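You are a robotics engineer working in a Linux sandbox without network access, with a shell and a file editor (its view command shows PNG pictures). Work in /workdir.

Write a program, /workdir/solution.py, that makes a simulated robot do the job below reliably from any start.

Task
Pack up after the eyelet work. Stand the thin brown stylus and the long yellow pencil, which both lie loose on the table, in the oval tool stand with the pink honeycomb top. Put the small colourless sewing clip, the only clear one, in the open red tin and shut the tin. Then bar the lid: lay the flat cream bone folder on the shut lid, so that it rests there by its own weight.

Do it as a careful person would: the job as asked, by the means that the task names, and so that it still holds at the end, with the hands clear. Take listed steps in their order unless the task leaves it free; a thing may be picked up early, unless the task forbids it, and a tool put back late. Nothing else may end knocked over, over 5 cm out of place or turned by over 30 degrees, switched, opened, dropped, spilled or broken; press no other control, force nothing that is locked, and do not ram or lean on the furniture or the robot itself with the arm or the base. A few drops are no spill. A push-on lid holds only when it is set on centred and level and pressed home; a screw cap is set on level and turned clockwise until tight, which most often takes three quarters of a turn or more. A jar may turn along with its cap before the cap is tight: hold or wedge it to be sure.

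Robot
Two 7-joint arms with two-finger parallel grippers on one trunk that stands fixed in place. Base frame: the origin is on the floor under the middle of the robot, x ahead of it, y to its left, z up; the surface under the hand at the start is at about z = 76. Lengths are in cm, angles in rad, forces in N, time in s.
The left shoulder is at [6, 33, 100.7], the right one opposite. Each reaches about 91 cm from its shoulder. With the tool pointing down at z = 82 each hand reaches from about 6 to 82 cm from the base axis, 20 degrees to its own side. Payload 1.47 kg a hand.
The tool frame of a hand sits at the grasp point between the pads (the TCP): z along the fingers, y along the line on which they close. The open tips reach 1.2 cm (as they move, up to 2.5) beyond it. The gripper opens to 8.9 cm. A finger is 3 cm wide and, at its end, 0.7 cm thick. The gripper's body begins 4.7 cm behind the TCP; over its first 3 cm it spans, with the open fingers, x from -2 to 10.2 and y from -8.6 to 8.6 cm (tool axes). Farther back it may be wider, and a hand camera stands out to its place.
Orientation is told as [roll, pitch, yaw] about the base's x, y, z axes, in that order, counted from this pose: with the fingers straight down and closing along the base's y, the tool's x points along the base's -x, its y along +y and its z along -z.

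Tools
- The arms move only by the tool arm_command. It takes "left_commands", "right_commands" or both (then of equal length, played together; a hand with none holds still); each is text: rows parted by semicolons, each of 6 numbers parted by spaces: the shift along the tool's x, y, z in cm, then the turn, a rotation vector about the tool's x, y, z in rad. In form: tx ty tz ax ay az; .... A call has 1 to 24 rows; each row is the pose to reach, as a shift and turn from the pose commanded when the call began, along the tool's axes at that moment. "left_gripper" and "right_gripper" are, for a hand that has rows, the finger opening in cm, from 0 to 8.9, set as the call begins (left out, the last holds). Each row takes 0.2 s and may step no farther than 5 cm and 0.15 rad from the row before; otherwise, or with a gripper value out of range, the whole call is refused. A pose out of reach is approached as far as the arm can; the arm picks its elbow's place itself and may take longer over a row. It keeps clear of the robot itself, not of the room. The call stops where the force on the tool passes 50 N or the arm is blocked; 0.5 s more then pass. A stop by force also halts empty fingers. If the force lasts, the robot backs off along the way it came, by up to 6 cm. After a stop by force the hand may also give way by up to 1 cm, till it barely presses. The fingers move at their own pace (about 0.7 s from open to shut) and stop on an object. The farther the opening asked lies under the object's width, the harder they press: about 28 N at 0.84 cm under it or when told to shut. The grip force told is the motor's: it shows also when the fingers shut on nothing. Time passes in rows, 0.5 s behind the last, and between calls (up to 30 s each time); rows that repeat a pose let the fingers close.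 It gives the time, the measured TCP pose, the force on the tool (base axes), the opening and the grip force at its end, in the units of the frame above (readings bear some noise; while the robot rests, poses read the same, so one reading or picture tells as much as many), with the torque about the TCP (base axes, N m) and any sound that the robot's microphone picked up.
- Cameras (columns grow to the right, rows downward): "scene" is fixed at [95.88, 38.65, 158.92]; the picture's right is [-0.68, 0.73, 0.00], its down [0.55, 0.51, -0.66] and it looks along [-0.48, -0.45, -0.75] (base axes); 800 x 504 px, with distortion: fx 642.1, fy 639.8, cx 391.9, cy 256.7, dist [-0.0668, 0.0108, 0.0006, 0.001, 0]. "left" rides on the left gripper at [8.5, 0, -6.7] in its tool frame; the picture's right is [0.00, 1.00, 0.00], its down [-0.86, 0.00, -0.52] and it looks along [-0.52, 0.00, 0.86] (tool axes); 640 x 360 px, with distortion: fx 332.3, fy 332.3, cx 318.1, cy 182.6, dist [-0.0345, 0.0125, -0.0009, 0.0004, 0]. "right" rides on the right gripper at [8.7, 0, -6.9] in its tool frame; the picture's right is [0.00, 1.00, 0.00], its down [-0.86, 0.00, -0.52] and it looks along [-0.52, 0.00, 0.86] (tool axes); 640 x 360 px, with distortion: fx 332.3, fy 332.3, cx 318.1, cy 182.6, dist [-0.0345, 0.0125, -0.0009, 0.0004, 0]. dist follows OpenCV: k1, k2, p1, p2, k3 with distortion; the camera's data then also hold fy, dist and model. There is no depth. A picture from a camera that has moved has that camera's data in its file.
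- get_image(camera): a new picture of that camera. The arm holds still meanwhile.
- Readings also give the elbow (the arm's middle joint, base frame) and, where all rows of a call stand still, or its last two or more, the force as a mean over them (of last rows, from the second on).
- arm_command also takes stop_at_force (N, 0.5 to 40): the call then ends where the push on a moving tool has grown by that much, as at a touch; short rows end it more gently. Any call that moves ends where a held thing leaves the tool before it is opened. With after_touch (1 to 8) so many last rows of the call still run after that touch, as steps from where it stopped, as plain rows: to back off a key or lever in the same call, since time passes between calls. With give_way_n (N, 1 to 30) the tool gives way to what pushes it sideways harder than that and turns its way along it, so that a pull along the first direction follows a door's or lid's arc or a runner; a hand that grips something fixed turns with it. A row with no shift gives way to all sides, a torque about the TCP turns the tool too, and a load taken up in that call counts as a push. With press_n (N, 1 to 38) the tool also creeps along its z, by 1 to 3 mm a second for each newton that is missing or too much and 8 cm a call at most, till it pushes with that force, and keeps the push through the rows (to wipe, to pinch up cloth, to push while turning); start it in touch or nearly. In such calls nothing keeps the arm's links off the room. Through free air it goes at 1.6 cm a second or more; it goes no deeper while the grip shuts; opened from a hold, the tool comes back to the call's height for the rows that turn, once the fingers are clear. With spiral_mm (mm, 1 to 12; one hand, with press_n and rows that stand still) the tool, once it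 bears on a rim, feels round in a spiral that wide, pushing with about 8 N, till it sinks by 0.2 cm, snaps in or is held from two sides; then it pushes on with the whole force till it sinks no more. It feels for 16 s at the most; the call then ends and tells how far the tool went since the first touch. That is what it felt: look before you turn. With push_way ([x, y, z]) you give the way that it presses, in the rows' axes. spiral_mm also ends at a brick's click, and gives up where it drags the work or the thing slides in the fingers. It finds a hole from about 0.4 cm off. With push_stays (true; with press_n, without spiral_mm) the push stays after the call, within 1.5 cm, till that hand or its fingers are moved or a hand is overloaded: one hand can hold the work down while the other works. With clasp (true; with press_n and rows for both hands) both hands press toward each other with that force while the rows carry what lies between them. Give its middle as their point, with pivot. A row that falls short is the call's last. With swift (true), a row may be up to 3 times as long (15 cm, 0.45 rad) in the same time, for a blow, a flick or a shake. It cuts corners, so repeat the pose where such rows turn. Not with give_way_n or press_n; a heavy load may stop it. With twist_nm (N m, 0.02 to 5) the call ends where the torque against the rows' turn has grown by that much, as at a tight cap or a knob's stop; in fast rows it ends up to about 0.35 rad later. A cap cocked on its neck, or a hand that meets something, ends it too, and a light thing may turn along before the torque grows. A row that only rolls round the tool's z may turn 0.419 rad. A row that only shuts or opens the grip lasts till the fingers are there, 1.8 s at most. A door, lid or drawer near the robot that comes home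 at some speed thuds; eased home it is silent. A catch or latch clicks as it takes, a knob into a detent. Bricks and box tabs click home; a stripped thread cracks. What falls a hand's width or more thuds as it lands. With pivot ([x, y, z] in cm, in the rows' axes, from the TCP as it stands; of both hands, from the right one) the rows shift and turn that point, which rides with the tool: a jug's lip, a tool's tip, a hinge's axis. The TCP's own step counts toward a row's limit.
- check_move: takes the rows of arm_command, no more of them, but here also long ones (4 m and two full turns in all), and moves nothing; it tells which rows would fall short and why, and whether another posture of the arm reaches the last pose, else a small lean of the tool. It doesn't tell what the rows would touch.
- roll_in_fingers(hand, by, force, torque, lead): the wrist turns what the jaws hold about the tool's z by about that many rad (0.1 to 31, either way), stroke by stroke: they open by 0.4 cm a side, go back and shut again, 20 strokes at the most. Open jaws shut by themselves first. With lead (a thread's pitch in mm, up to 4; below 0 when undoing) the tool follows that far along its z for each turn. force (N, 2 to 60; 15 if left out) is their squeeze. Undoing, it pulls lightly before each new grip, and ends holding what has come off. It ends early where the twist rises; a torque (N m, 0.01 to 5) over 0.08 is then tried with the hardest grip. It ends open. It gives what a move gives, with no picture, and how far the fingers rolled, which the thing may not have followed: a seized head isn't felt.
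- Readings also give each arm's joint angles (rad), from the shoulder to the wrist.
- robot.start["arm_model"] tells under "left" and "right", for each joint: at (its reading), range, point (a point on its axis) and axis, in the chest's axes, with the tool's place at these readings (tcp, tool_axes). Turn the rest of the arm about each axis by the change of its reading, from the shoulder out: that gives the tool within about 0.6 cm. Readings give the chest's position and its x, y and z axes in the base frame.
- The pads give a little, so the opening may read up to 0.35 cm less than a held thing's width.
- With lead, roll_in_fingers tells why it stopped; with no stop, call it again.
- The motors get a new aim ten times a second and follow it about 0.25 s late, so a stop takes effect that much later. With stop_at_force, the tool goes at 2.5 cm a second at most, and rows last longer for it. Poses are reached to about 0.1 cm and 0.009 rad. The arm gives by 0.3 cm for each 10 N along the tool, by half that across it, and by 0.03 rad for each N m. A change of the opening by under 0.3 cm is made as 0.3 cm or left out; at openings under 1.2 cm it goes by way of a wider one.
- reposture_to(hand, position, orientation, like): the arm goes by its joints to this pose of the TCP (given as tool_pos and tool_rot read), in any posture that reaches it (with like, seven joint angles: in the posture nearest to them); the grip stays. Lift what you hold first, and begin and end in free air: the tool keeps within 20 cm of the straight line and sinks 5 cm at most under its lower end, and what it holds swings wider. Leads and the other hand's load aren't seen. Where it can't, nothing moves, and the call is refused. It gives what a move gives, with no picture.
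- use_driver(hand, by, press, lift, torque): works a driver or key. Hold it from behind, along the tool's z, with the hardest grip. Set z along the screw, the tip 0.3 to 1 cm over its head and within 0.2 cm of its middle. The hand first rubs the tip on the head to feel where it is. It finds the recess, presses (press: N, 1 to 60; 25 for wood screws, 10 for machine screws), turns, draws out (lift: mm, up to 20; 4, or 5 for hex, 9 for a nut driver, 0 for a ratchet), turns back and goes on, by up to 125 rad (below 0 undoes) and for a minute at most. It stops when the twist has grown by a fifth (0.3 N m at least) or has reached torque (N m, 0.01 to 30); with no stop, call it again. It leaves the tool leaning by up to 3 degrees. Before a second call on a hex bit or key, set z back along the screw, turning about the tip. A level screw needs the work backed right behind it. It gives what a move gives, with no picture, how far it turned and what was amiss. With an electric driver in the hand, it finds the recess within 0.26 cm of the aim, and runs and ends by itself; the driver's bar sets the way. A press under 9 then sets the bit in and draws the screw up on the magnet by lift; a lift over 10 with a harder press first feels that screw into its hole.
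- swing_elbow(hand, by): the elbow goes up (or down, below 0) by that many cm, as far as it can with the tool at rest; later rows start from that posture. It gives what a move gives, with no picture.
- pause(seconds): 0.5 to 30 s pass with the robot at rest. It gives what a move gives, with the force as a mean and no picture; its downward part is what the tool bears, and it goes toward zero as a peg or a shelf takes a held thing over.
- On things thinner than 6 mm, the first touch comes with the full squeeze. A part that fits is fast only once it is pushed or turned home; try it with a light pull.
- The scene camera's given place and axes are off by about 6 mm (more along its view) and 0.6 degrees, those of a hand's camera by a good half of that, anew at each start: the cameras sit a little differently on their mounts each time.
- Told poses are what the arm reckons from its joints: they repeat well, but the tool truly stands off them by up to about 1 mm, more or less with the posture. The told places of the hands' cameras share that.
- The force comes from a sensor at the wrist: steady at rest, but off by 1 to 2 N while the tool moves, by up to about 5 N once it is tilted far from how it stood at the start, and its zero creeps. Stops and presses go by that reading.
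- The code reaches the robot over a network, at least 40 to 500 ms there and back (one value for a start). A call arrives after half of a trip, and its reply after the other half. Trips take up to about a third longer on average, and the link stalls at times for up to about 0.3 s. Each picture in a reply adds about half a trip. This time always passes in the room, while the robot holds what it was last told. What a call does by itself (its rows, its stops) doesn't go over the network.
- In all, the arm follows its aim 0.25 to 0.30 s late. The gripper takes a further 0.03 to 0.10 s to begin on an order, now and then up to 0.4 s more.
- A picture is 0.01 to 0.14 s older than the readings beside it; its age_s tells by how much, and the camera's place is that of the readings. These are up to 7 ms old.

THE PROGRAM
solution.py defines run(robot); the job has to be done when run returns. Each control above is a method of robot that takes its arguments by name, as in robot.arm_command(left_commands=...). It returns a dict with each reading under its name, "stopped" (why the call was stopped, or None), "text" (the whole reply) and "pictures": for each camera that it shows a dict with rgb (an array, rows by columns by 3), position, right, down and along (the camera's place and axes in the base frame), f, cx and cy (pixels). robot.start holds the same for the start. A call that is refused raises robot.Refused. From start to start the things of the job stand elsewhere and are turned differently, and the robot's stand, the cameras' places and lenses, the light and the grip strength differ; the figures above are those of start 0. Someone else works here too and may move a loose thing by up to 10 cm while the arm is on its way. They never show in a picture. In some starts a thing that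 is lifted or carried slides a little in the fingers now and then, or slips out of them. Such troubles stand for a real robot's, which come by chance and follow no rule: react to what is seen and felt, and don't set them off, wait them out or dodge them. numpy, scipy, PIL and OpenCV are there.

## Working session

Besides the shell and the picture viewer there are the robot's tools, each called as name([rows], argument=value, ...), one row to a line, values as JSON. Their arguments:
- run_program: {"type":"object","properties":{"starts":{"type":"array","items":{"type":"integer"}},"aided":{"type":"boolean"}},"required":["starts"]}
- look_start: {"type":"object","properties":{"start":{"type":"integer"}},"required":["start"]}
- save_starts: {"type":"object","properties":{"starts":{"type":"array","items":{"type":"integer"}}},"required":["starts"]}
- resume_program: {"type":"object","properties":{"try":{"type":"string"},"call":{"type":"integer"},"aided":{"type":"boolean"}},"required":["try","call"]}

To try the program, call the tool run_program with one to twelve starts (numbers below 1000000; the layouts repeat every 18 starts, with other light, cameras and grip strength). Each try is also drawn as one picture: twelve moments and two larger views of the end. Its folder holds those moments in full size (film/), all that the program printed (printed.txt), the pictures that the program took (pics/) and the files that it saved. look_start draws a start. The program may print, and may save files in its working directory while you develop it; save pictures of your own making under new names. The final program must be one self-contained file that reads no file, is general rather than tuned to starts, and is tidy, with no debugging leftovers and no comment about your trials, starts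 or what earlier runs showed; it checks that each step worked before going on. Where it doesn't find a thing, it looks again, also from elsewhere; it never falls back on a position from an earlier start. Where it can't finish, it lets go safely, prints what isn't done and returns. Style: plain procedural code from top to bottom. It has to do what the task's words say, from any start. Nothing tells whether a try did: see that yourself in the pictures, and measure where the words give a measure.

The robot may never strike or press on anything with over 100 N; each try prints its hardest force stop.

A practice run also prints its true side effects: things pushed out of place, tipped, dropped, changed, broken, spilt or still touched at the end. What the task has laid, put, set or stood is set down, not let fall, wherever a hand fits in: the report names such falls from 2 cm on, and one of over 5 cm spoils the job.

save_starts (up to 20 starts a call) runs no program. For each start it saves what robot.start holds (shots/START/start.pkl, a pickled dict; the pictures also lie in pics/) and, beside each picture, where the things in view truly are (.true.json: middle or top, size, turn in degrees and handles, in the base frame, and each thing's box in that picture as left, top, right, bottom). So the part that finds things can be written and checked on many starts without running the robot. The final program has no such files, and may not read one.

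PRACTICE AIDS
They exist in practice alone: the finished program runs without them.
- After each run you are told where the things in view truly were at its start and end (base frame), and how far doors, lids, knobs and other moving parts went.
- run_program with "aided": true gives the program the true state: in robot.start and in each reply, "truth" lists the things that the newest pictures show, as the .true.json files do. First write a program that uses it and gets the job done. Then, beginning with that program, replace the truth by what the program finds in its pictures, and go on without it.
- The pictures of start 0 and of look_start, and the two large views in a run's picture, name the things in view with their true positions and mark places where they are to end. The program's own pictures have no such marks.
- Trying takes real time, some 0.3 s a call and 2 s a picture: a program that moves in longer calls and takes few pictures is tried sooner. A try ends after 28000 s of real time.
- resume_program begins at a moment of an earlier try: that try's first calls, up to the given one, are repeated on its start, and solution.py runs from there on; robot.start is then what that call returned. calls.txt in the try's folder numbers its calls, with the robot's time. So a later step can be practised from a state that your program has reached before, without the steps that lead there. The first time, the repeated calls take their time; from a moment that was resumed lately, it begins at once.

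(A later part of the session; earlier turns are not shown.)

```bash
cd /workdir && cat src/a_head.py src/c_motion.py
```

```text
"""Pack up after the eyelet work: stylus and pencil into the stand, clip into the tin, lid shut, folder on the lid.

Lengths are in cm and angles in rad. A thing's place is (x, y, yaw) on the table. A hand's pose is
(x, y, z, spin, lean x, lean y): spin is the side on which its camera stands, lean is the way in
which the fingers point, with the angle from the vertical as its length.
"""
from itertools import product
from types import SimpleNamespace

import cv2
import numpy as np
from scipy import ndimage, optimize
from scipy.spatial.transform import Rotation

# The table and the things
TABLE = 76.0
AREA, CELL = np.array([[20.0, -55.0], [95.0, 55.0]]), 0.5     # the part of the room that is searched and mapped
CLUTTER_TOP = TABLE + 5.0
STAND_TOP, STAND_FLOOR = TABLE + 3.4, TABLE + 0.4
HOLES = [(0.4 + 1.8 * k, 0.3) for k in (-2, -1, 0, 1)]        # the whole diamond holes, in the stand's axes
TIN_RIM, TIN_TOP, HINGE, LID_OPEN = TABLE + 1.0, TABLE + 1.15, 3.7, np.radians(115)
RODS = {"stylus": {"length": 13.0, "cone": 2.27, "width": 0.56, "grip": 8.5, "play": 0.33},   # play: towards a hole's corner
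        "pencil": {"length": 15.0, "cone": 1.77, "width": 0.72, "grip": 8.8, "play": 0.17}}
BOXES = {"stylus": [(0, 13.0, 0.56, 0.6)],                    # how far along the thing, length, width, height
         "pencil": [(0, 15.0, 0.72, 0.7)],
         "clip": [(0, 2.7, 1.0, 0.7)],
         "folder": [(0, 14.5, 1.85, 0.8)],
         "stand": [(0, 10.3, 5.3, 3.4)],
         "open tin": [(0, 7.4, 6.5, 1.0), (4.6, 1.6, 6.5, 4.5), (6.2, 1.6, 6.5, 7.9)],
         "shut tin": [(0, 7.4, 6.5, 1.15)]}

# The robot
SIDE = {"left": 1, "right": -1}
SHOULDER = {hand: np.array([6.0, 33.0 * side, 100.7]) for hand, side in SIDE.items()}
CAMERA, VIEW = np.array([8.6, 0.0, -6.8]), np.array([-0.52, 0.0, 0.854])                    # in the tool's axes
PAST_FINGERS = np.array([-0.35, 0.0, 0.937])                  # a line of sight that clears the fingers
FINGER_END, FINGER_HALF, OPEN = 2.52, 1.5, 8.9
FINGER_EDGES = [((1.5, 0.75, -0.5), (1.5, 0.75, 0.8)), ((1.5, 0.6, 0.94), (1.5, 0.3, 0.94)),  # an open finger's outline,
                ((0.9, 0, 0.98), (-0.9, 0, 0.98)), ((-1.42, 0, 0.6), (-1.42, 0, -1.0))]       # with y from its pad
UP = np.array([0, 0, 1.0, 0, 0, 0])
SLANT, TILTS, GAP = np.pi / 4, (0, 0.15, 0.3, 0.45, 0.6), 1.3
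SEARCH = [np.array(spot) for spot in ((46.0, 20.0), (44.0, -16.0), (70.0, -6.0), (68.0, 22.0))]
TRIES = 6

job = SimpleNamespace()


class Trouble(Exception):
    """A step didn't go as it should; it is begun again from a new look."""


# ---------------------------------------------------------------- poses and room

def bearing(hand, point):
    return np.arctan2(point[1] - SHOULDER[hand][1], point[0] - SHOULDER[hand][0])


def nearer_hand(point):
    return "left" if point[1] > 0 else "right"


def hand_axes(pose):
    c, s = heading(pose[3])
    return Rotation.from_rotvec([pose[5], -pose[4], 0]).as_matrix() @ np.array([[c, s, 0], [s, -c, 0], [0, 0, -1]])


def pose_of(hand):
    """The hand's measured pose; the joints tell how far the wrist is wound."""
    tcp, joints = job.now[hand + "_tool_pos"], job.now[hand + "_joint angles"]
    axes = Rotation.from_euler("xyz", job.now[hand + "_tool_rot"]).as_matrix() * [-1, 1, -1]
    lean = axes[:2, 2] / np.sinc(np.arccos(min(-axes[2, 2], 1)) / np.pi)
    x = Rotation.from_rotvec([-lean[1], lean[0], 0]).apply(axes[:, 0])
    wound = bearing(hand, tcp) + SIDE[hand] * (joints[4] + joints[6])
    return np.r_[tcp, wound + wrap(np.arctan2(x[1], x[0]) - wound), lean]


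def in_base(pose, points):
    return pose[:3] + np.asarray(points) @ hand_axes(pose).T


def in_tool(pose, points):
    return (points - pose[:3]) @ hand_axes(pose)


def pose_with(point, carried, turn):
    """The pose with this spin and lean that brings a point carried by the tool to a point of the room."""
    return np.r_[point - in_base(np.r_[0, 0, 0, turn], carried), turn]


def pinch_pose(hand, place, grip, floor):
    """The pose in which the fingers stand on the floor astride a thing; grip is (how far along it, turn, tilt)."""
    along, turn, tilt = grip
    spot = on_thing(place, along, 0, floor)
    spin = bearing(hand, spot) + wrap(place[2] + turn - bearing(hand, spot))
    spot[:2] -= heading(spin) * np.sign(tilt) * ramp(tilt, SLANT, 0)     # a tilted pad bears a little ahead of its corner
    return pose_with(spot, [-FINGER_HALF * np.sign(tilt), 0, FINGER_END], np.r_[spin, tilt * heading(spin)])


def strain(hand, pose):
    """By how many cm a pose lies outside what the arm does with ease."""
    fingers = hand_axes(pose)[:, 2]
    wrist = pose[:3] - 24.7 * fingers - SHOULDER[hand]
    reach = np.hypot(wrist @ fingers, np.linalg.norm(np.cross(wrist, fingers)) - 7.6)
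    return np.maximum([reach - 62, 22 - reach, 18 - wrist[0], 20 * (abs(pose[3] - bearing(hand, pose)) - 2.6)], 0).sum()


def hand_points(opening):
    """Points over the fingers, the gripper's body with its camera, and the wrist, in the tool's axes."""
    half = opening / 2
    slices = [(FINGER_END, -1.5, 1.5, half + 0.7), (0.8, -1.5, 1.5, half + 1.4), (-1.0, -1.5, 1.5, half + 2.2),
              (-3.0, -1.5, 1.5, half + 3.2), (-4.0, -2, 10.2, half + 4.2), (-8, -4.5, 11, 7), (-14, -6, 7, 6), (-22, -7, 7, 7)]
    return np.array([(x, y, z) for z, back, front, side in slices
                     for x in np.linspace(back, front, int((front - back) / 1.4) + 2)
                     for y in np.linspace(-side, side, int(side / 0.7) + 2)])


def cells(points):
    index = np.clip(np.round((points[..., :2] - AREA[0]) / CELL).astype(int), 0, np.array(job.bare.shape) - 1)
    return index[..., 0], index[..., 1]


def note_bare(bare):
    """Adds to the map of bare table; the rest is clutter, but for what lies before the table's front edge."""
    job.bare |= bare
    before_edge = ~np.maximum.accumulate(job.bare, 0) & job.bare.any(0)
    job.from_clutter = ndimage.distance_transform_edt(job.bare | before_edge, CELL)


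def top_at(points, margin, clutter=True, but=()):
    """The height of whatever may be within margin of these points."""
    top = np.where(clutter & (job.from_clutter[cells(points)] < margin), CLUTTER_TOP, TABLE)
    for name, place in job.places.items():
        a, b = in_thing(place, points)
        for along, length, width, height in BOXES[name] * (name not in but):
            top = np.maximum(top, TABLE + height * (outline(a - along, b, length, width, 0) < margin))
    for foot, end in job.standing.values():
        for point in np.linspace(foot, end, 6):
            top = np.maximum(top, (point[2] + 1.5) * (np.linalg.norm(points[..., :2] - point[:2], axis=-1) < margin + 0.6))
    return top


def lack(pose, points, margin, **what):
    """By how much the hand would have to rise for these points of it to clear everything."""
    points = in_base(pose, points)
    return (top_at(points, margin, **what) - points[:, 2]).max()


def raised(pose, points, margin):
    """The pose, raised if need be so that these points of the hand are well clear of everything."""
    return pose + UP * max(lack(pose, points, margin) + 1.5, 0)


# ---------------------------------------------------------------- moving

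def command(hand, rows, opening=None, guard=None):
    """Plays the rows. True if they ended at a touch that was guarded for."""
    order = {hand + "_commands": "; ".join(" ".join(f"{value:.4f}" for value in row) for row in rows),
             hand + "_gripper": opening, "stop_at_force": guard}
    try:
        reply = job.robot.arm_command(**{key: value for key, value in order.items() if value is not None})
    except job.robot.Refused as refusal:
        raise Trouble(f"a move was refused: {refusal}")
    job.now.update(reply)
    stopped = reply["stopped"] or ""
    if job.load and ("left the tool" in stopped or reply[hand + "_width"] < 0.3):
        name, job.load = job.load.name, None
        job.places[name], job.set_down[name] = np.append(pose_of(hand)[:2], 0), False
        raise Trouble(f"the {name} slipped out of the fingers")
    if stopped and guard is None:
        raise Trouble(stopped)
    return bool(stopped)


def set_opening(hand, opening):
    command(hand, [np.zeros(6)], opening)


def move(hand, *goals, opening=None, guard=None, step=3.0):
    """Takes the hand straight through the goals. True if a guarded move ended at a touch."""
    path = [pose_of(hand)]
    for goal in goals:
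        change = goal - path[-1]
        count = int(max(np.linalg.norm(change[:3]) / step, (abs(change[3]) + np.linalg.norm(change[4:])) / 0.12)) + 1
        path += list(np.linspace(path[-1], goal, count + 1)[1:])
    for first in range(1, len(path), 22):
        here, poses = pose_of(hand), path[first:first + 22]
        turns = Rotation.from_matrix([hand_axes(here).T @ hand_axes(pose) for pose in poses]).as_rotvec()
        if command(hand, np.hstack([in_tool(here, np.array(poses)[:, :3]), turns]), opening, guard):
            return True
        short = np.abs(pose_of(hand) - poses[-1])
        if short[:3].max() > 1.2 or short[3:].max() > 0.12:
            raise Trouble(f"the {hand} arm fell short")
    return False


def travel(hand, goal, opening=None):
    """Takes the hand to the goal over or round what is in the way; a load is kept low. The other hand makes room first."""
    if job.busy not in (None, hand):
        park(job.busy)
    job.busy = hand
    start = pose_of(hand)
    points = hand_points(max(job.now[hand + "_width"], opening or 0))
    if job.load:
        points = np.vstack([points, job.load.points])
    aside = np.r_[heading(np.arctan2(goal[0] - start[0], start[1] - goal[1])), 0, 0, 0, 0]
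    routes = []
    for detour in (0, -5, 5, -9, 9) if job.load else (0,):
        via = (start + goal) / 2 + detour * aside
        poses = np.vstack([np.linspace(start, via, 14), np.linspace(via, goal, 14)])
        height = max(pose[2] + lack(pose, points, 1.5 if job.load else 8) for pose in poses) + (1.5 if job.load else 2.5)
        routes.append((height + 0.15 * abs(detour) + strain(hand, via), height, via))
    _, height, via = min(routes, key=lambda route: route[0])
    start_high, via_high, goal_high = (pose + UP * max(height - pose[2], 0) for pose in (start, via, goal))
    if start_high[2] > start[2]:
        move(hand, start_high, step=1.5 if job.load else 3.0)
    move(hand, via_high, goal_high, opening=opening, step=2.5 if job.load else 3.5)
    if goal_high[2] > goal[2] and move(hand, goal, guard=6):
        raise Trouble("the hand met something on its way down")


def park(hand):
    travel(hand, np.array([35, 38 * SIDE[hand], 100, 0, 0, 0.0]), OPEN)
    job.busy = None


def lower(hand, pose, beyond, guard):
    """Lowers the hand to the pose and beyond, until it touches; how far above the pose that is."""
    if pose_of(hand)[2] < pose[2] + 1.5 or not move(hand, pose + UP, guard=guard + 2):
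        move(hand, pose - UP * beyond, guard=guard, step=0.25)
    return pose_of(hand)[2] - pose[2]


def pinch(hand, name, pose):
    """Sets the fingers down astride a thing, shuts them on it and lifts it a little."""
    place, (_, length, width, _) = job.places[name], BOXES[name][0]
    travel(hand, pose + UP * 4, width + GAP)
    if lower(hand, pose, 0.7, 2) > 0.3:
        raise Trouble(f"a finger met something beside the {name}")
    if name == "folder":                                      # a snap would jolt the papers under its end
        for gap in (0.6, 0.27, -0.05):
            set_opening(hand, width + gap)
    set_opening(hand, 0)
    if abs(job.now[hand + "_width"] - width) > 0.45:
        set_opening(hand, width + GAP)
        raise Trouble(f"the fingers didn't get the {name}")
    here = pose_of(hand)
    points = on_thing(place, np.linspace(-length / 2, length / 2, 12), 0, TABLE + here[2] - pose[2])
    job.load = SimpleNamespace(name=name, place=job.places.pop(name), pose=here, points=in_tool(here, points) * [1, 0, 1])
    move(hand, here + UP * 1.5, step=0.5)


def let_go(hand, place=None, gap=GAP):
    load, job.load = job.load, None
    job.set_down[load.name] = True
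    if place is not None:
        job.places[load.name] = place
    set_opening(hand, job.now[hand + "_width"] + gap)


def put_back():
    """Sets down what the hand still holds: where it was taken from or, failing that, right below."""
    hand, load = job.busy, job.load
    for pose in (load.pose, np.r_[pose_of(hand)[:2], load.pose[2], pose_of(hand)[3:]]) if load else ():
        try:
            if pose is load.pose:
                travel(hand, pose + UP * 3)
            lower(hand, pose, 0.5, 3)
            let_go(hand, load.place + np.append(pose[:2] - load.pose[:2], 0))
        except Trouble as trouble:
            print(f"While putting the {load.name} back: {trouble}")
        if not job.load:
            return


def plan(name, grips, floor, targets, target_floor, tilts=TILTS):
    """The hand, grip and target with which a thing is taken and set down with the least strain and crowding."""
    points = hand_points(BOXES[name][0][2] + GAP)

    def cost(hand, pose):
        crowding = sum(max(lack(pose, points, margin, clutter=False, but=[name]) - 0.05, 0) for margin in (0.2, 1.2))
        return (3 * strain(hand, pose) + strain(hand, pose + UP * 15) + 3 * crowding
                + 0.03 * distance(pose, SHOULDER[hand]) + 0.3 * abs(pose[3] - bearing(hand, pose)))

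    takes, options = [], []
    for hand, (along, extra), turn, tilt in product(SIDE, grips, (0, np.pi), tilts):
        grip = (along, turn, tilt)
        pose = pinch_pose(hand, job.places[name], grip, floor)
        takes.append((cost(hand, pose) + extra + 3 * tilt, hand, grip, pose[3]))
    for (taking, hand, grip, spin), target in product(sorted(takes)[:40], targets):
        pose = pinch_pose(hand, target, grip, target_floor)
        options.append((taking + cost(hand, pose) + 0.4 * abs(pose[3] - spin), hand, grip, target))
    return min(options, key=lambda option: option[0])[1:]


# ---------------------------------------------------------------- looking

def take_in(hand, raw):
    """Makes a picture ready for use, and learns from it about the camera and the table."""
    pose, opening = pose_of(hand), job.now[hand + "_width"]
    shot = (raw, pose[:3], hand_axes(pose), opening)
    if opening > OPEN - 0.1 and len(job.shots[hand]) < 8:
        job.shots[hand].append(shot)
        job.offset[hand] = camera_offset(job.shots[hand])
    pic = prepare(raw, job.table_colour[hand], job.offset[hand], *shot[1:])
    if not job.load and pic["along"][2] < -0.8:
        note_bare(bare_table(pic))
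    return pic


def picture(hand):
    return take_in(hand, job.robot.get_image(camera=hand)["pictures"][hand])


def look(hand, target, nearest, turn=0.0):
    """A picture of a spot of the table, from as near as there is room."""
    way = bearing(hand, target)
    tilt = np.interp(distance(target, SHOULDER[hand]), [28, 55, 80], [0, 0.45, 0.8])
    for far in np.arange(nearest, 46, 2.0):
        pose = pose_with(np.append(target[:2], TABLE), CAMERA + far * VIEW, np.r_[way + turn, tilt * heading(way)])
        if lack(pose, hand_points(OPEN), 2.5) < -1:
            break
    travel(hand, pose, OPEN)
    return picture(hand)


def side_views(hand, target, ways):
    """For each way, the easiest pose that looks along it and down at the target; the easiest of them come first."""
    leans = np.arange(-0.9, 1, 0.15)
    poses = [pose_with(target, CAMERA + 28 * VIEW, turn)
             for turn in product(bearing(hand, target) + np.arange(-2.4, 2.5, 0.4), leans, leans) if np.hypot(*turn[1:]) < 1.1]
    sights = np.array([hand_axes(pose)[:2] @ VIEW for pose in poses])
    efforts = np.array([3 * strain(hand, pose) + 3 * np.hypot(*pose[4:]) + 0.5 * abs(pose[3] - pose_of(hand)[3]) for pose in poses])
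    costs = np.array([efforts + 40 * np.linalg.norm(sights - 0.66 * heading(way), axis=1) for way in ways])
    return [poses[row.argmin()] for row in sorted(costs, key=min)]


def sighting(pic, name, around):
    """Where a picture from afar shows something much like the thing, with the score; or None."""
    place, score = match(pic, name, around, 22)
    front_edge = AREA[0, 0] + CELL * np.argmax(job.bare.sum(1) > 20)
    inside = np.all((AREA[0] < place[:2]) & (place[:2] < AREA[1] - 5)) and place[0] > front_edge - 4 * (name in RODS)
    return (score, place) if inside and score > 0.6 * LOOKS[name][4] else None


def guesses(name):
    """Places at which the thing may be: where it was last, then whatever new looks turn up, near there and all round."""
    last = [job.places[name]] if name in job.places else []
    yield from last
    for turn in (0, 0.9):
        for spot in last + sorted(SEARCH, key=lambda spot: distance(spot, last[0]) if last else 0):
            seen = sighting(look(nearer_hand(spot), spot, 36, turn), name, spot)
            if seen:
                yield seen[1]


def crosses_stand(name, place):
    """Whether a rod that lay at this place would run into the stand: so looks one that stands in it."""
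    line = on_thing(place, np.linspace(-0.5, 0.5, 15) * RODS[name]["length"], 0, TABLE)
    return stand_edge(*in_thing(job.places["stand"], line)).min() < -0.3


def find(name, hand=None):
    """The thing's place from a close look, and that picture."""
    for count, guess in enumerate(guesses(name)):
        for _ in range(3):
            easy = hand and distance(guess, SHOULDER[hand]) < 78
            pic = look(hand if easy else nearer_hand(guess), guess, LOOKS[name][5], (0, -0.8, 0.8)[count % 3])
            if name == "clip":
                pic = without(pic, on_thing(job.places["open tin"], [-4, -4, 4, 4], [-3.5, 3.5, 3.5, -3.5], TIN_RIM))
            place = recognise(pic, name, guess, 11)
            if place is None or (name in RODS and crosses_stand(name, place)):
                break
            note_place(name, place)
            if distance(place, guess) < 2.5:
                return place, pic
            guess = place
    raise Trouble(f"the {name} wasn't found")


def note_place(name, place):
    """Remembers a thing's place; what stands in the stand goes with it, and the ground under a thing is no clutter."""
    if name == "stand" and job.standing:
        job.standing = {rod: on_thing(place, *in_thing(job.places[name], ends), ends[:, 2]) for rod, ends in job.standing.items()}
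    job.places[name] = place
    a, b = in_thing(place, np.moveaxis(np.indices(job.bare.shape), 0, -1) * CELL + AREA[0])
    for along, length, width, height in BOXES[name] * (name != "folder"):
        note_bare(outline(a - along, b, length, width, 0) < 1.2 + 0.3 * height)


def survey():
    """A first, rough look over the table."""
    pics = [(look(nearer_hand(spot), spot, 38), spot) for spot in SEARCH[:3]]
    for name in ("stand", "open tin", "stylus", "pencil", "clip", "folder"):
        seen = [found for found in (sighting(pic, name, spot) for pic, spot in pics) if found]
        if seen:
            note_place(name, max(seen, key=lambda found: found[0])[1])
```

```bash
cd /workdir && cat src/d_steps.py
```

```text
# ---------------------------------------------------------------- the stylus and the pencil
# A rod is laid so that the hand can take it at a slant, with its point ahead of the fingers.
# Half a turn of the wrist then sets it upright, with the point in the camera's view.

def laying_place(hand, name):
    """A place on roomy bare table, between the rod and the stand, at which the hand can take the rod at a slant."""
    rod, stand = job.places[name], job.places["stand"]
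    spots = np.moveaxis(np.indices(job.bare.shape), 0, -1) * CELL + AREA[0]
    room = ndimage.distance_transform_edt(job.bare & (top_at(spots, 0.5, clutter=False, but=[name]) <= TABLE), CELL)
    points, options = hand_points(2.4), []
    for spot in stand[:2] + np.stack(grid(24, 24, 2), -1).reshape(-1, 2):
        place = np.append(spot, bearing(hand, spot) - 0.93 * SIDE[hand])
        free = room[cells(on_thing(place, np.linspace(-7.5, 7.5, 11), 0, 0))].min()
        if free > 1.5:
            pose = slant_pose(hand, name, place)
            options.append((3 * strain(hand, pose) + 3 * max(lack(pose, points, 1.2, but=[name]) - 0.05, 0)
                            + 0.2 * (distance(place, stand) + distance(place, rod)) - 2 * min(free, 6.5), tuple(place)))
    if not options:
        raise Trouble(f"there is no room to lay the {name}")
    return np.array(min(options)[1])


def slant_pose(hand, name, place):
    return pinch_pose(hand, place, (RODS[name]["length"] / 2 - RODS[name]["grip"], 0, SLANT), TABLE)


def lay_rod(name, place):
    hand, grip, _ = plan(name, [(along, abs(along)) for along in (0, -1.5, 1.5, -3, 3)], TABLE, [place], TABLE)
    pinch(hand, name, pinch_pose(hand, job.places[name], grip, TABLE))
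    pose = pinch_pose(hand, place, grip, TABLE)
    travel(hand, pose + UP * 2)
    if lower(hand, pose, 0.7, 3) > 1.5:
        raise Trouble(f"something is in the way of the {name}")
    let_go(hand, place)


def rod_line(pose, tip, held):
    tip, held = in_base(pose, [tip, held])
    return tip, (tip - held) / np.linalg.norm(tip - held)


def gauge_rod(hand, name, tip, held, turn, spot):
    """Touches the table with the upright rod and looks at it. Gives the line of sight to the end of its body and that
    end's height, both for the hand's pose at the touch."""
    pose = pose_with(np.append(spot[:2], TABLE), tip, turn)
    travel(hand, pose + UP * 2.5)
    if abs(lower(hand, pose, 2.5, 1.5)) > 2.3:
        raise Trouble(f"the {name} has shifted too far in the fingers")
    pose, pic = pose_of(hand), picture(hand)
    point, way = rod_line(pose, tip, held)
    pixel = held_rod_end(pic, name, np.append(point[:2], TABLE), way)
    if pixel is None:
        raise Trouble(f"the held {name} doesn't show as it should")
    return pose, pic, pixel


def rod_tip(name, held, pose, pic, pixel, sag=0.0):
    """The rod's point in the tool's axes, from its gauging; sag is how much lower the camera is than thought."""
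    rod = RODS[name]
    end = at_height(dict(pic, position=pic["position"] - [0, 0, sag]), pixel, TABLE + rod["cone"])
    end = in_tool(pose, end + np.append(pic["along"][:2], 0) / np.linalg.norm(pic["along"][:2]) * rod["width"] / 2) * [1, 0, 1]
    return end + rod["cone"] * (end - held) / np.linalg.norm(end - held)


def upright(tip, held, turn, lean=0.0):
    """The hand's spin and lean with which the held rod is upright, but for this lean of its top."""
    fingers = optimize.fsolve(lambda q: rod_line(np.r_[0, 0, 0, turn[0], q], tip, held)[1][:2] + lean, turn[1:])
    return np.r_[turn[0], fingers]


def raise_rod(hand, name, tip, held, turn, spot):
    """Gauges the held rod, and tilts the hand until the rod is upright. Gives the hand's spin and lean, and the gauging."""
    for _ in range(3):
        gauging = gauge_rod(hand, name, tip, held, turn, spot)
        tip = rod_tip(name, held, *gauging)
        job.load.points = np.linspace(tip, tip + (held - tip) * RODS[name]["length"] / RODS[name]["grip"], 12)
        better = upright(tip, held, turn)
        if np.linalg.norm(better - turn) < 0.1:
            return turn, gauging
        if abs(np.linalg.norm(better[1:]) - SLANT) > 0.35:
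            break
        turn = better
    raise Trouble(f"the {name} has turned too far in the fingers")


def free_hole(turn):
    """The hole that is farthest from a rod that stands already or, for the first rod, from the hand."""
    holes = on_thing(job.places["stand"], *np.transpose(HOLES), STAND_TOP)
    apart = [sum(distance(hole, end) for ends in job.standing.values() for end in ends) or hole[:2] @ turn[1:] for hole in holes]
    return HOLES[np.argmax(apart)]


def insert_rod(hand, name, held, turn, gauging):
    """Lowers the rod through a hole to the stand's floor. False if it has to be gauged anew first.

    It arrives leaning a little into a corner of the hole, so that it has no way to fall when let go.
    """
    hole, tip, play = free_hole(turn), rod_tip(name, held, *gauging), RODS[name]["play"]
    ahead = np.append(turn[1:], 0) / np.linalg.norm(turn[1:])
    corner = max((np.append(heading(job.places["stand"][2] + k * np.pi / 4), 0) for k in (1, 3, 5, 7)), key=ahead.dot)
    travel(hand, pose_with(on_thing(job.places["stand"], *hole, STAND_TOP + 1), tip, turn))
    for nudge in (0, -0.3, 0.3, -0.6, 0.6):
        pose, pic = pose_of(hand), picture(hand)
        pixel = held_rod_end(pic, name, *rod_line(pose, tip, held))
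        if pixel is None or abs(pixel[1] - gauging[2][1]) > 2.5:
            return False
        stand, sag, fit = fit_lattice(pic, job.places["stand"])
        if fit < 0.65:
            raise Trouble("the stand isn't where it was")
        stand = fit_lattice(dict(pic, position=pic["position"] - [0, 0, sag]), stand)[0]
        tip = rod_tip(name, held, *gauging, sag)
        leaning = upright(tip, held, turn, 0.55 * play * corner[:2] / (STAND_TOP - STAND_FLOOR))
        above = pose_with(on_thing(stand, *hole, STAND_TOP + 0.6) + nudge * ahead, tip, leaning)
        seat = pose_with(on_thing(stand, *hole, STAND_FLOOR) + nudge * ahead + 0.45 * play * corner, tip, leaning)
        move(hand, above, step=1.0)
        move(hand, seat + (seat - above) / 3, guard=2.5, step=0.25)
        if pose_of(hand)[2] - seat[2] < 0.9:
            job.standing[name] = on_thing(stand, *hole, np.array([STAND_TOP, STAND_FLOOR + RODS[name]["length"]]))
            return True
        move(hand, above + UP * 0.4, step=1.0)
    raise Trouble(f"the {name} didn't go into the stand")


def stand_rod(name):
    others = [place[1] for thing, place in job.places.items() if thing == "open tin"]
    hand = "left" if others and "stand" in job.places and others[0] < job.places["stand"][1] else "right"
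    find("stand", hand)
    rod, _ = find(name, hand)
    job.standing.pop(name, None)
    spot = laying_place(hand, name)
    if distance(rod, spot) > 3 or abs(wrap(rod[2] - spot[2])) > 0.2:
        lay_rod(name, spot)
        rod, _ = find(name, hand)
        if distance(rod, spot) > 4 or abs(wrap(rod[2] - spot[2])) > 0.25:
            raise Trouble(f"the {name} isn't where it was laid")
    pinch(hand, name, slant_pose(hand, name, rod))

    length, width, grip = (RODS[name][key] for key in ("length", "width", "grip"))
    tip, held = in_tool(job.load.pose, on_thing(rod, [length / 2, length / 2 - grip], 0, TABLE + width / 2)) * [1, 0, 1]
    turn = job.load.pose[3:] + [np.pi * SIDE[hand], 0, 0]
    for _ in range(4):
        turn, gauging = raise_rod(hand, name, tip, held, turn, rod)
        tip = rod_tip(name, held, *gauging)
        if insert_rod(hand, name, held, turn, gauging):
            let_go(hand)
            move(hand, pose_of(hand) + np.r_[-6 * turn[1:] / np.linalg.norm(turn[1:]), 2, 0, 0, 0], step=1.5)
            return
    raise Trouble(f"the {name} keeps shifting in the fingers")


def rod_stands(name):
    if "stand" not in job.places:
        return False
    stand, pics = job.places["stand"], []
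    hand = job.busy or nearer_hand(stand)
    for pose in side_views(hand, np.append(stand[:2], STAND_TOP + 4), stand[2] + np.radians([60, 120, 240, 300])):
        travel(hand, raised(pose, hand_points(OPEN), 2.5), OPEN)
        pics.append(picture(hand))
        exact, _, fit = fit_lattice(pics[-1], stand)
        stand = exact if fit > 0.55 else stand
        if len(pics) > 1:
            ends, score = standing_rod(pics, name, stand)
            if score > 0.45:
                job.standing[name] = ends
                job.places.pop(name, None)
                return True
    return False


# ---------------------------------------------------------------- the clip

def spot_in(tin, spot):
    return np.append(on_thing(tin, spot[0], spot[1], 0)[:2], tin[2] + spot[2])


def follow(hand, name, turn):
    """Carries the load up to the tin, and gives the tin's place as the hand sees it past its fingers."""
    last = job.places[name]
    pose = pose_with(np.append(last[:2], TIN_RIM), CAMERA + 19 * PAST_FINGERS, turn)
    travel(hand, raised(pose, np.vstack([hand_points(2), job.load.points]), 1.5))
    pic = picture(hand)
    place, fit = fit_rim(pic, last) if name == "open tin" else (None, 0)
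    if fit < 0.27:
        place = recognise(pic, name, last, 11)
    if place is None:
        raise Trouble("the tin isn't where it was")
    note_place(name, place)
    return place


def room_at_tin(points):
    """How near these points come to the open tin, to the space over it and to the back of its lid."""
    (a, b), height = in_thing(job.places["open tin"], points), points[:, 2] - TIN_RIM
    c, s = heading(LID_OPEN)
    behind = np.maximum(a - HINGE, 0) * s + np.maximum(height, 0) * c
    return np.max([np.abs(b) - 3.3, -HINGE - a, height - 7 * ramp(a, 1.5, HINGE), behind - 0.2], 0).min()


def draw_out_clip():
    """Where there is no room to take the clip from above, the fingers slide in at a slant and draw it out."""
    clip, options = job.places["clip"], []
    for hand, turn, tilt, short in product(SIDE, np.arange(0, 2 * np.pi, np.pi / 12), (0.6, 0.8, 1.0), (0, 0.8)):
        opening = np.abs(heading(turn)) @ [1.0, 2.7] + GAP
        pose, points = pinch_pose(hand, clip, (-short * np.cos(turn), turn, tilt), TABLE), hand_points(opening)
        back = np.r_[-7 * heading(pose[3]), 0, 0, 0, 0]
        room = min(room_at_tin(in_base(pose + share * back, points)) for share in (0, 0.25, 0.5))
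        if room > 0.3 and max(lack(pose, points, 0.8, clutter=False, but=["clip", "open tin"]),
                              lack(pose + back, points, 0.8, clutter=False, but=["clip"])) < 0.1:
            cost = (2 * (strain(hand, pose) + strain(hand, pose + back)) + lack(pose + back, points, 1, but=["clip"])
                    + 8 * (not job.bare[cells(clip + back[:3])]) + abs(np.sin(2 * turn)) + tilt + short - 2 * min(room, 1.8))
            options.append((cost, hand, opening, pose, back))
    if not options:
        raise Trouble("there is no room to get at the clip")
    _, hand, opening, pose, back = min(options, key=lambda option: option[0])
    travel(hand, pose + back + UP * 2, opening)
    pose[2] += lower(hand, pose + back, 0.7, 2) + 0.15
    move(hand, pose + back, pose, guard=3, step=0.5)
    set_opening(hand, 0)
    move(hand, pose + back, step=0.5)
    set_opening(hand, opening)
    job.places["clip"] = clip + back[:3]


def put_clip():
    tin, pic = find("open tin")
    spot, astray = free_spot(pic, tin), "clip" in job.set_down and clip_at_tin(pic, tin)
    floor, drop = TIN_RIM - 0.2 if astray else TABLE, TIN_RIM + 0.1
    for _ in range(3):
        job.places["clip"] = spot_in(tin, astray[0]) if astray else find("clip", job.busy)[0]
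        hand, grip, target = plan("clip", [(0, 0)], floor, [spot_in(tin, spot + [0, 0, turn]) for turn in (0, np.pi)], drop)
        pose = pinch_pose(hand, job.places["clip"], grip, floor)
        if astray or lack(pose, hand_points(1 + GAP), 0.6, clutter=False, but=["clip"]) < 0.1:
            break
        draw_out_clip()
    else:
        raise Trouble("there is no room to take the clip")
    spot[2] = target[2] - tin[2]
    pinch(hand, "clip", pose)
    tin = follow(hand, "open tin", pinch_pose(hand, target, grip, drop)[3:])
    pose = pinch_pose(hand, spot_in(tin, spot), grip, drop)
    travel(hand, pose + UP * 2)
    if lower(hand, pose, 0, 2) > 0.5:
        raise Trouble("something is in the way over the tin")
    let_go(hand, gap=0.6)


def clip_in_tin():
    if "clip" not in job.set_down:
        return False
    tin, pic = find("open tin", job.busy)
    seen = clip_at_tin(pic, tin)
    if seen:
        job.places.pop("clip", None)
    return bool(seen and seen[1])


# ---------------------------------------------------------------- the lid

def lid_pose(hand, tin, angle, tilt, back=0.0):
    """The pose in which the shut fingers bear on the lid's back at this angle."""
    along = HINGE - 6.0 * np.cos(angle) + 0.7 * np.sin(angle) + 0.75 * min(1, angle / 0.8) + back
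    height = TIN_RIM + 0.1 + 6.0 * np.sin(angle) + 0.7 * np.cos(angle)
    turn = np.pi / 2 * np.sign(wrap(bearing(hand, tin) - tin[2]))
    return pinch_pose(hand, tin, (along, turn, tilt), height)


def shut_tin():
    name = "shut tin" if "shut tin" in job.places else "open tin"
    before = job.places[name]
    tin, _ = find(name)
    tin[2] += np.pi * (name == "shut tin" and abs(wrap(tin[2] - before[2])) > np.pi / 2)
    hand = nearer_hand(tin)
    tilt = min((0, 0.15, 0.3, 0.45), key=lambda t: strain(hand, lid_pose(hand, tin, 0, t)))
    if name == "open tin":
        travel(hand, lid_pose(hand, tin, LID_OPEN, tilt, 2) + UP * 4, 0)
        arc = [lid_pose(hand, tin, angle, tilt) for angle in np.linspace(LID_OPEN, 0.2, 12)]
        if move(hand, lid_pose(hand, tin, LID_OPEN, tilt, 2), *arc, guard=6, step=0.5):
            raise Trouble("the lid met something")
        job.places["shut tin"] = job.places.pop("open tin")
    else:
        travel(hand, lid_pose(hand, tin, 0.4, tilt), 0)
    home = lid_pose(hand, tin, 0, tilt) - UP * 0.65
    move(hand, home - UP * 0.8, guard=12, step=0.2)
    job.lid_home = "click" in job.now["text"] or abs(pose_of(hand)[2] - home[2]) < 0.12


def tin_is_shut():
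    name = "shut tin" if "shut tin" in job.places else "open tin"
    last = job.places[name]
    pic = look(nearer_hand(last), last, LOOKS[name][5])
    for name in ("open tin", "shut tin"):
        place = recognise(pic, name, last, 11)
        if place is not None:
            place[2] += np.pi * (name == "shut tin" and abs(wrap(place[2] - last[2])) > np.pi / 2)
            job.places.pop("open tin", None), job.places.pop("shut tin", None)
            note_place(name, place)
            return name == "shut tin" and job.lid_home
    return False


# ---------------------------------------------------------------- the folder

def folder_grips(pic, folder):
    """Spots along the folder, each with a cost for lying off its middle and for things beside it."""
    a, b = grid(2.7, 0.6, 0.1)
    grips = []
    for along in np.arange(-3.5, 3.6, 0.5):
        beside = [sample(pic["light"], project(pic, on_thing(folder, along + a, side * (1.9 + b), TABLE + 0.3))) for side in (-1, 1)]
        grips.append((along, 0.4 * abs(along) + 40 * ramp(np.array(beside), 0.3, 0.5).mean()))
    return sorted(grips, key=lambda grip: grip[1])[job.attempt // 2:][:2]


def lay_folder():
    tin = job.places["shut tin"]
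    folder, pic = find("folder")
    targets = [np.append(tin[:2], tin[2] + turn) for turn in np.arange(0, 2 * np.pi, np.pi / 4)]
    floor = TIN_TOP if tin_edge(*in_thing(tin, folder)) < 0 else TABLE + 0.2
    hand, grip, target = plan("folder", folder_grips(pic, folder), floor, targets, TIN_TOP, TILTS[1:])
    pinch(hand, "folder", pinch_pose(hand, folder, grip, floor))
    target[:2] = follow(hand, "shut tin", pinch_pose(hand, target, grip, TIN_TOP)[3:])[:2]
    pose = pinch_pose(hand, target, grip, TIN_TOP)
    travel(hand, pose + UP * 2)
    if lower(hand, pose, 0.6, 3) > 1.5:
        raise Trouble("something is in the way over the lid")
    let_go(hand, target)


def folder_on_lid():
    last = job.places["shut tin"]
    pic = look(job.busy or nearer_hand(last), last, 26)
    tin = recognise(pic, "shut tin", last, 11)
    if tin is None:
        tin, pic = find("shut tin")
    note_place("shut tin", tin)
    folder = recognise(pic, "folder", tin, 4, TIN_TOP + 0.5)
    return job.set_down.get("folder") and folder is not None and distance(folder, tin) < 1.5


# ---------------------------------------------------------------- the job

def begin(robot):
    job.robot, job.now = robot, dict(robot.start)
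    job.places, job.standing, job.set_down = {}, {}, {}
    job.load, job.busy, job.lid_home, job.attempt = None, None, False, 0
    job.shots, job.offset, job.table_colour = {hand: [] for hand in SIDE}, {}, {}
    job.bare = np.zeros(np.round((AREA[1] - AREA[0]) / CELL).astype(int), bool)
    for hand in SIDE:
        raw = robot.start["pictures"][hand]
        job.table_colour[hand] = np.median(log_colours(raw["rgb"]).reshape(-1, 3), 0)
        take_in(hand, raw)


def tried(action, *names):
    """What the action gives; after a trouble, whatever is held is set down and None is given."""
    try:
        return action(*names)
    except Trouble as trouble:
        print(f"Trouble: {trouble}")
        put_back()


def carry_out(action, check, *names):
    """Repeats the action until the check shows that it worked."""
    for job.attempt in range(TRIES):
        tried(action, *names)
        if tried(check, *names):
            return True
    return False


def run(robot):
    begin(robot)
    tried(park, "right")
    tried(survey)
    steps = [("stand the stylus in the stand", stand_rod, rod_stands, "stylus"),
             ("stand the pencil in the stand", stand_rod, rod_stands, "pencil"),
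             ("put the clip in the tin", put_clip, clip_in_tin),
             ("shut the tin", shut_tin, tin_is_shut),
             ("lay the folder on the lid", lay_folder, folder_on_lid)]
    while steps and carry_out(*steps[0][1:]):
        print(f"Done: {steps.pop(0)[0]}")
    if job.busy:
        tried(park, job.busy)
    for step in steps:
        print(f"Not done: {step[0]}")
```

```bash
cd /workdir && cat dev/hooks.py; echo ------; cat dev/x6.py; echo ------; cat dev/x6b.py; echo -----; cat dev/x7.py; echo ----; cat dev/x7b.py
```

```text
# ======== development hooks
import pickle as _pk, time as _tm, sys as _sys
_out = open('log.txt', 'w', buffering=1)
_print = print
def print(*a):
    _print(*a, file=_out)
    if str(a[0]).startswith(('Trouble', 'Not done', 'While')): _print(str(a[0])[:70])
np.set_printoptions(precision=2, suppress=True, linewidth=200)
_N = {'pic': 0, 't0': _tm.time()}
_TN = {'stylus': 'embossing stylus', 'pencil': 'pencil', 'clip': 'sewing clip', 'folder': 'bone folder', 'stand': 'tool stand', 'open tin': 'eyelet tin', 'shut tin': 'eyelet tin'}
_T = {}
def _truth(r):
    ts = [t for t in (r.get('truth') or [])]
    for t in ts:
        if t['name'] == 'sewing clip':
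            old = _T.get('sewing clip')
            same = [u for u in ts if u['name'] == 'sewing clip']
            if old is None:
                if t['centre'][0] > 63.5: continue
            elif t is not min(same, key=lambda u: np.linalg.norm(np.subtract(u['centre'], old['centre']))) or (t['centre'][0] > 63.5 and np.linalg.norm(np.subtract(t['centre'], old['centre'])) > 14): continue
        old = _T.get(t['name'])
        if old and t['name'] in _TN.values() and np.linalg.norm(np.subtract(t['centre'], old['centre'])) > 0.6 and not (job.load and _TN[job.load.name] == t['name']):
            print('  MOVED', t['name'], old['centre'], old.get('yaw'), '->', t['centre'], t.get('yaw'), t.get('tilt'))
        _T[t['name']] = t
def _tt(name):
    t = _T.get(_TN.get(name, name))
    return t and (t['centre'], t.get('yaw'), t.get('tilt'))
def _who():
    f = _sys._getframe(2); o = []
    while f and f.f_code.co_name not in ('run', 'tried'):
        if not f.f_code.co_name.startswith(('<', '_', 'w')): o.append(f.f_code.co_name)
        f = f.f_back
    return '/'.join(o[::-1])
_command = command
def command(hand, rows, opening=None, guard=None):
    try:
        return _command(hand, rows, opening, guard)
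    finally:
        r = job.now; _truth(r)
        extra = [l for l in r.get('text', '').split('\n') if l.startswith('heard') or 'out of reach' in l or 'short' in l]
        print('  %6.1f' % r['t'], _who(), hand[0], len(rows), pose_of(hand), 'w', r[hand + '_width'], 'F', r[hand + '_wrist_force'], (r.get('stopped') or '')[:14], extra or '', _tt(job.load.name) if job.load and _T else '')
def picture(hand):
    r = job.robot.get_image(camera=hand); _truth(r)
    raw = r['pictures'][hand]; pic = take_in(hand, raw)
    _N['pic'] += 1; pose = pose_of(hand); name = 'p%02d_%s' % (_N['pic'], _who().replace('/', '-'))
    _pk.dump(dict(raw=dict(raw, rgb=cv2.imencode('.png', raw['rgb'])[1]), hand=hand, pose=pose, opening=job.now[hand + '_width'], offset=job.offset[hand], colour=job.table_colour[hand], truth=r.get('truth'), places=dict(job.places), standing=dict(job.standing), bare=job.bare.copy(), load=job.load and dict(vars(job.load))), open(name + '.pkl', 'wb'))
    print('  PIC', name, 'offset', job.offset[hand], 'real %.0f' % (_tm.time() - _N['t0']))
    return pic
def _log(fn, show):
    def w(*a, **k):
        r = fn(*a, **k); print('    ', fn.__name__, show(a, r)); return r
    return w
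match = _log(match, lambda a, r: (a[1], r[0], round(float(r[1]), 2)))
recognise = _log(recognise, lambda a, r: (a[1], r, _tt(a[1])))
fit_lattice = _log(fit_lattice, lambda a, r: (r[0], round(float(r[1]), 2), round(float(r[2]), 2)))
fit_rim = _log(fit_rim, lambda a, r: (r[0], round(float(r[1]), 2)))
held_rod_end = _log(held_rod_end, lambda a, r: (r, _tt(a[1])))
rod_tip = _log(rod_tip, lambda a, r: (r, in_base(a[2], r)))
standing_rod = _log(standing_rod, lambda a, r: (a[1], r, _tt(a[1])))
plan = _log(plan, lambda a, r: r)
laying_place = _log(laying_place, lambda a, r: r)
free_spot = _log(free_spot, lambda a, r: r)
clip_at_tin = _log(clip_at_tin, lambda a, r: (r, _tt('clip')))
lower = _log(lower, lambda a, r: round(float(r), 2))
------

import pickle, sys
np.set_printoptions(precision=2, suppress=True, linewidth=200)
LAST = {}
def report(tag, r):
    o = []
    seen = {}
    for t in r.get('truth') or []:
        if not (t['centre'][0] > 70 and t['centre'][1] < 5) or 'yaw' not in t: continue
        key = (t['name'], tuple(t['size']))
        v = np.r_[t['centre'], t['yaw'], t['tilt']]
        if key not in LAST: LAST[key] = v
        d = v - LAST[key]
        if np.abs(d[:3]).max() > 0.15 or np.abs(d[3:]).max() > 1.5 or (t["name"][:4] in ("bone", "pear") and np.abs(d).max() > 0.05): o.append('%s%s' % (t['name'][:9], np.round(d, 1).tolist()))
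        LAST[key] = v
    print(tag, pose_of('right')[:3], r['right_width'], r['right_wrist_force'][2], ' '.join(o))
_command = command
def command(hand, rows, opening=None, guard=None):
    try: return _command(hand, rows, opening, guard)
    finally: report('%d %s' % (len(rows), opening), job.now)
def setup(robot):
    job.robot, job.now = robot, dict(robot.start)
    job.places, job.standing, job.set_down = {'folder': FOLDER}, {}, {}
    job.load, job.busy, job.lid_home, job.attempt = None, 'right', False, 0
    job.bare = np.ones(np.round((AREA[1] - AREA[0]) / CELL).astype(int), bool); note_bare(job.bare)
    report('start', robot.start)
------
FOLDER = np.array([83.52, -11.07, 3.24])
def run(robot):
    setup(robot)
    for w in (2.45, 2.12, 1.8, 0): set_opening('right', w)
    move('right', pose_of('right') + UP * 1.5, step=0.5)
    set_opening('right', 0)
-----

import glob
def restore(robot, pkl, busy):
    d = _pk.load(open(pkl, 'rb'))
    job.robot, job.now = robot, dict(robot.start)
    job.places, job.standing, job.set_down = dict(d['places']), dict(d['standing']), {}
    job.load, job.busy, job.lid_home, job.attempt = None, busy, False, 0
    job.shots, job.offset, job.table_colour = {hand: [0] * 8 for hand in SIDE}, {}, {}
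    for f in sorted(glob.glob(pkl.rsplit('/', 1)[0] + '/p[0-9][0-9]_*.pkl')):
        if f > pkl: break
        e = _pk.load(open(f, 'rb')); job.offset[e['hand']] = e['offset']; job.table_colour[e['hand']] = e['colour']
    job.bare = d['bare'].copy(); note_bare(job.bare)
----
def run(robot):
    restore(robot, '/workdir/runs/015_start17/p20_clip_in_tin-find-look.pkl', 'right')
    print('clip', carry_out(put_clip, clip_in_tin))
```

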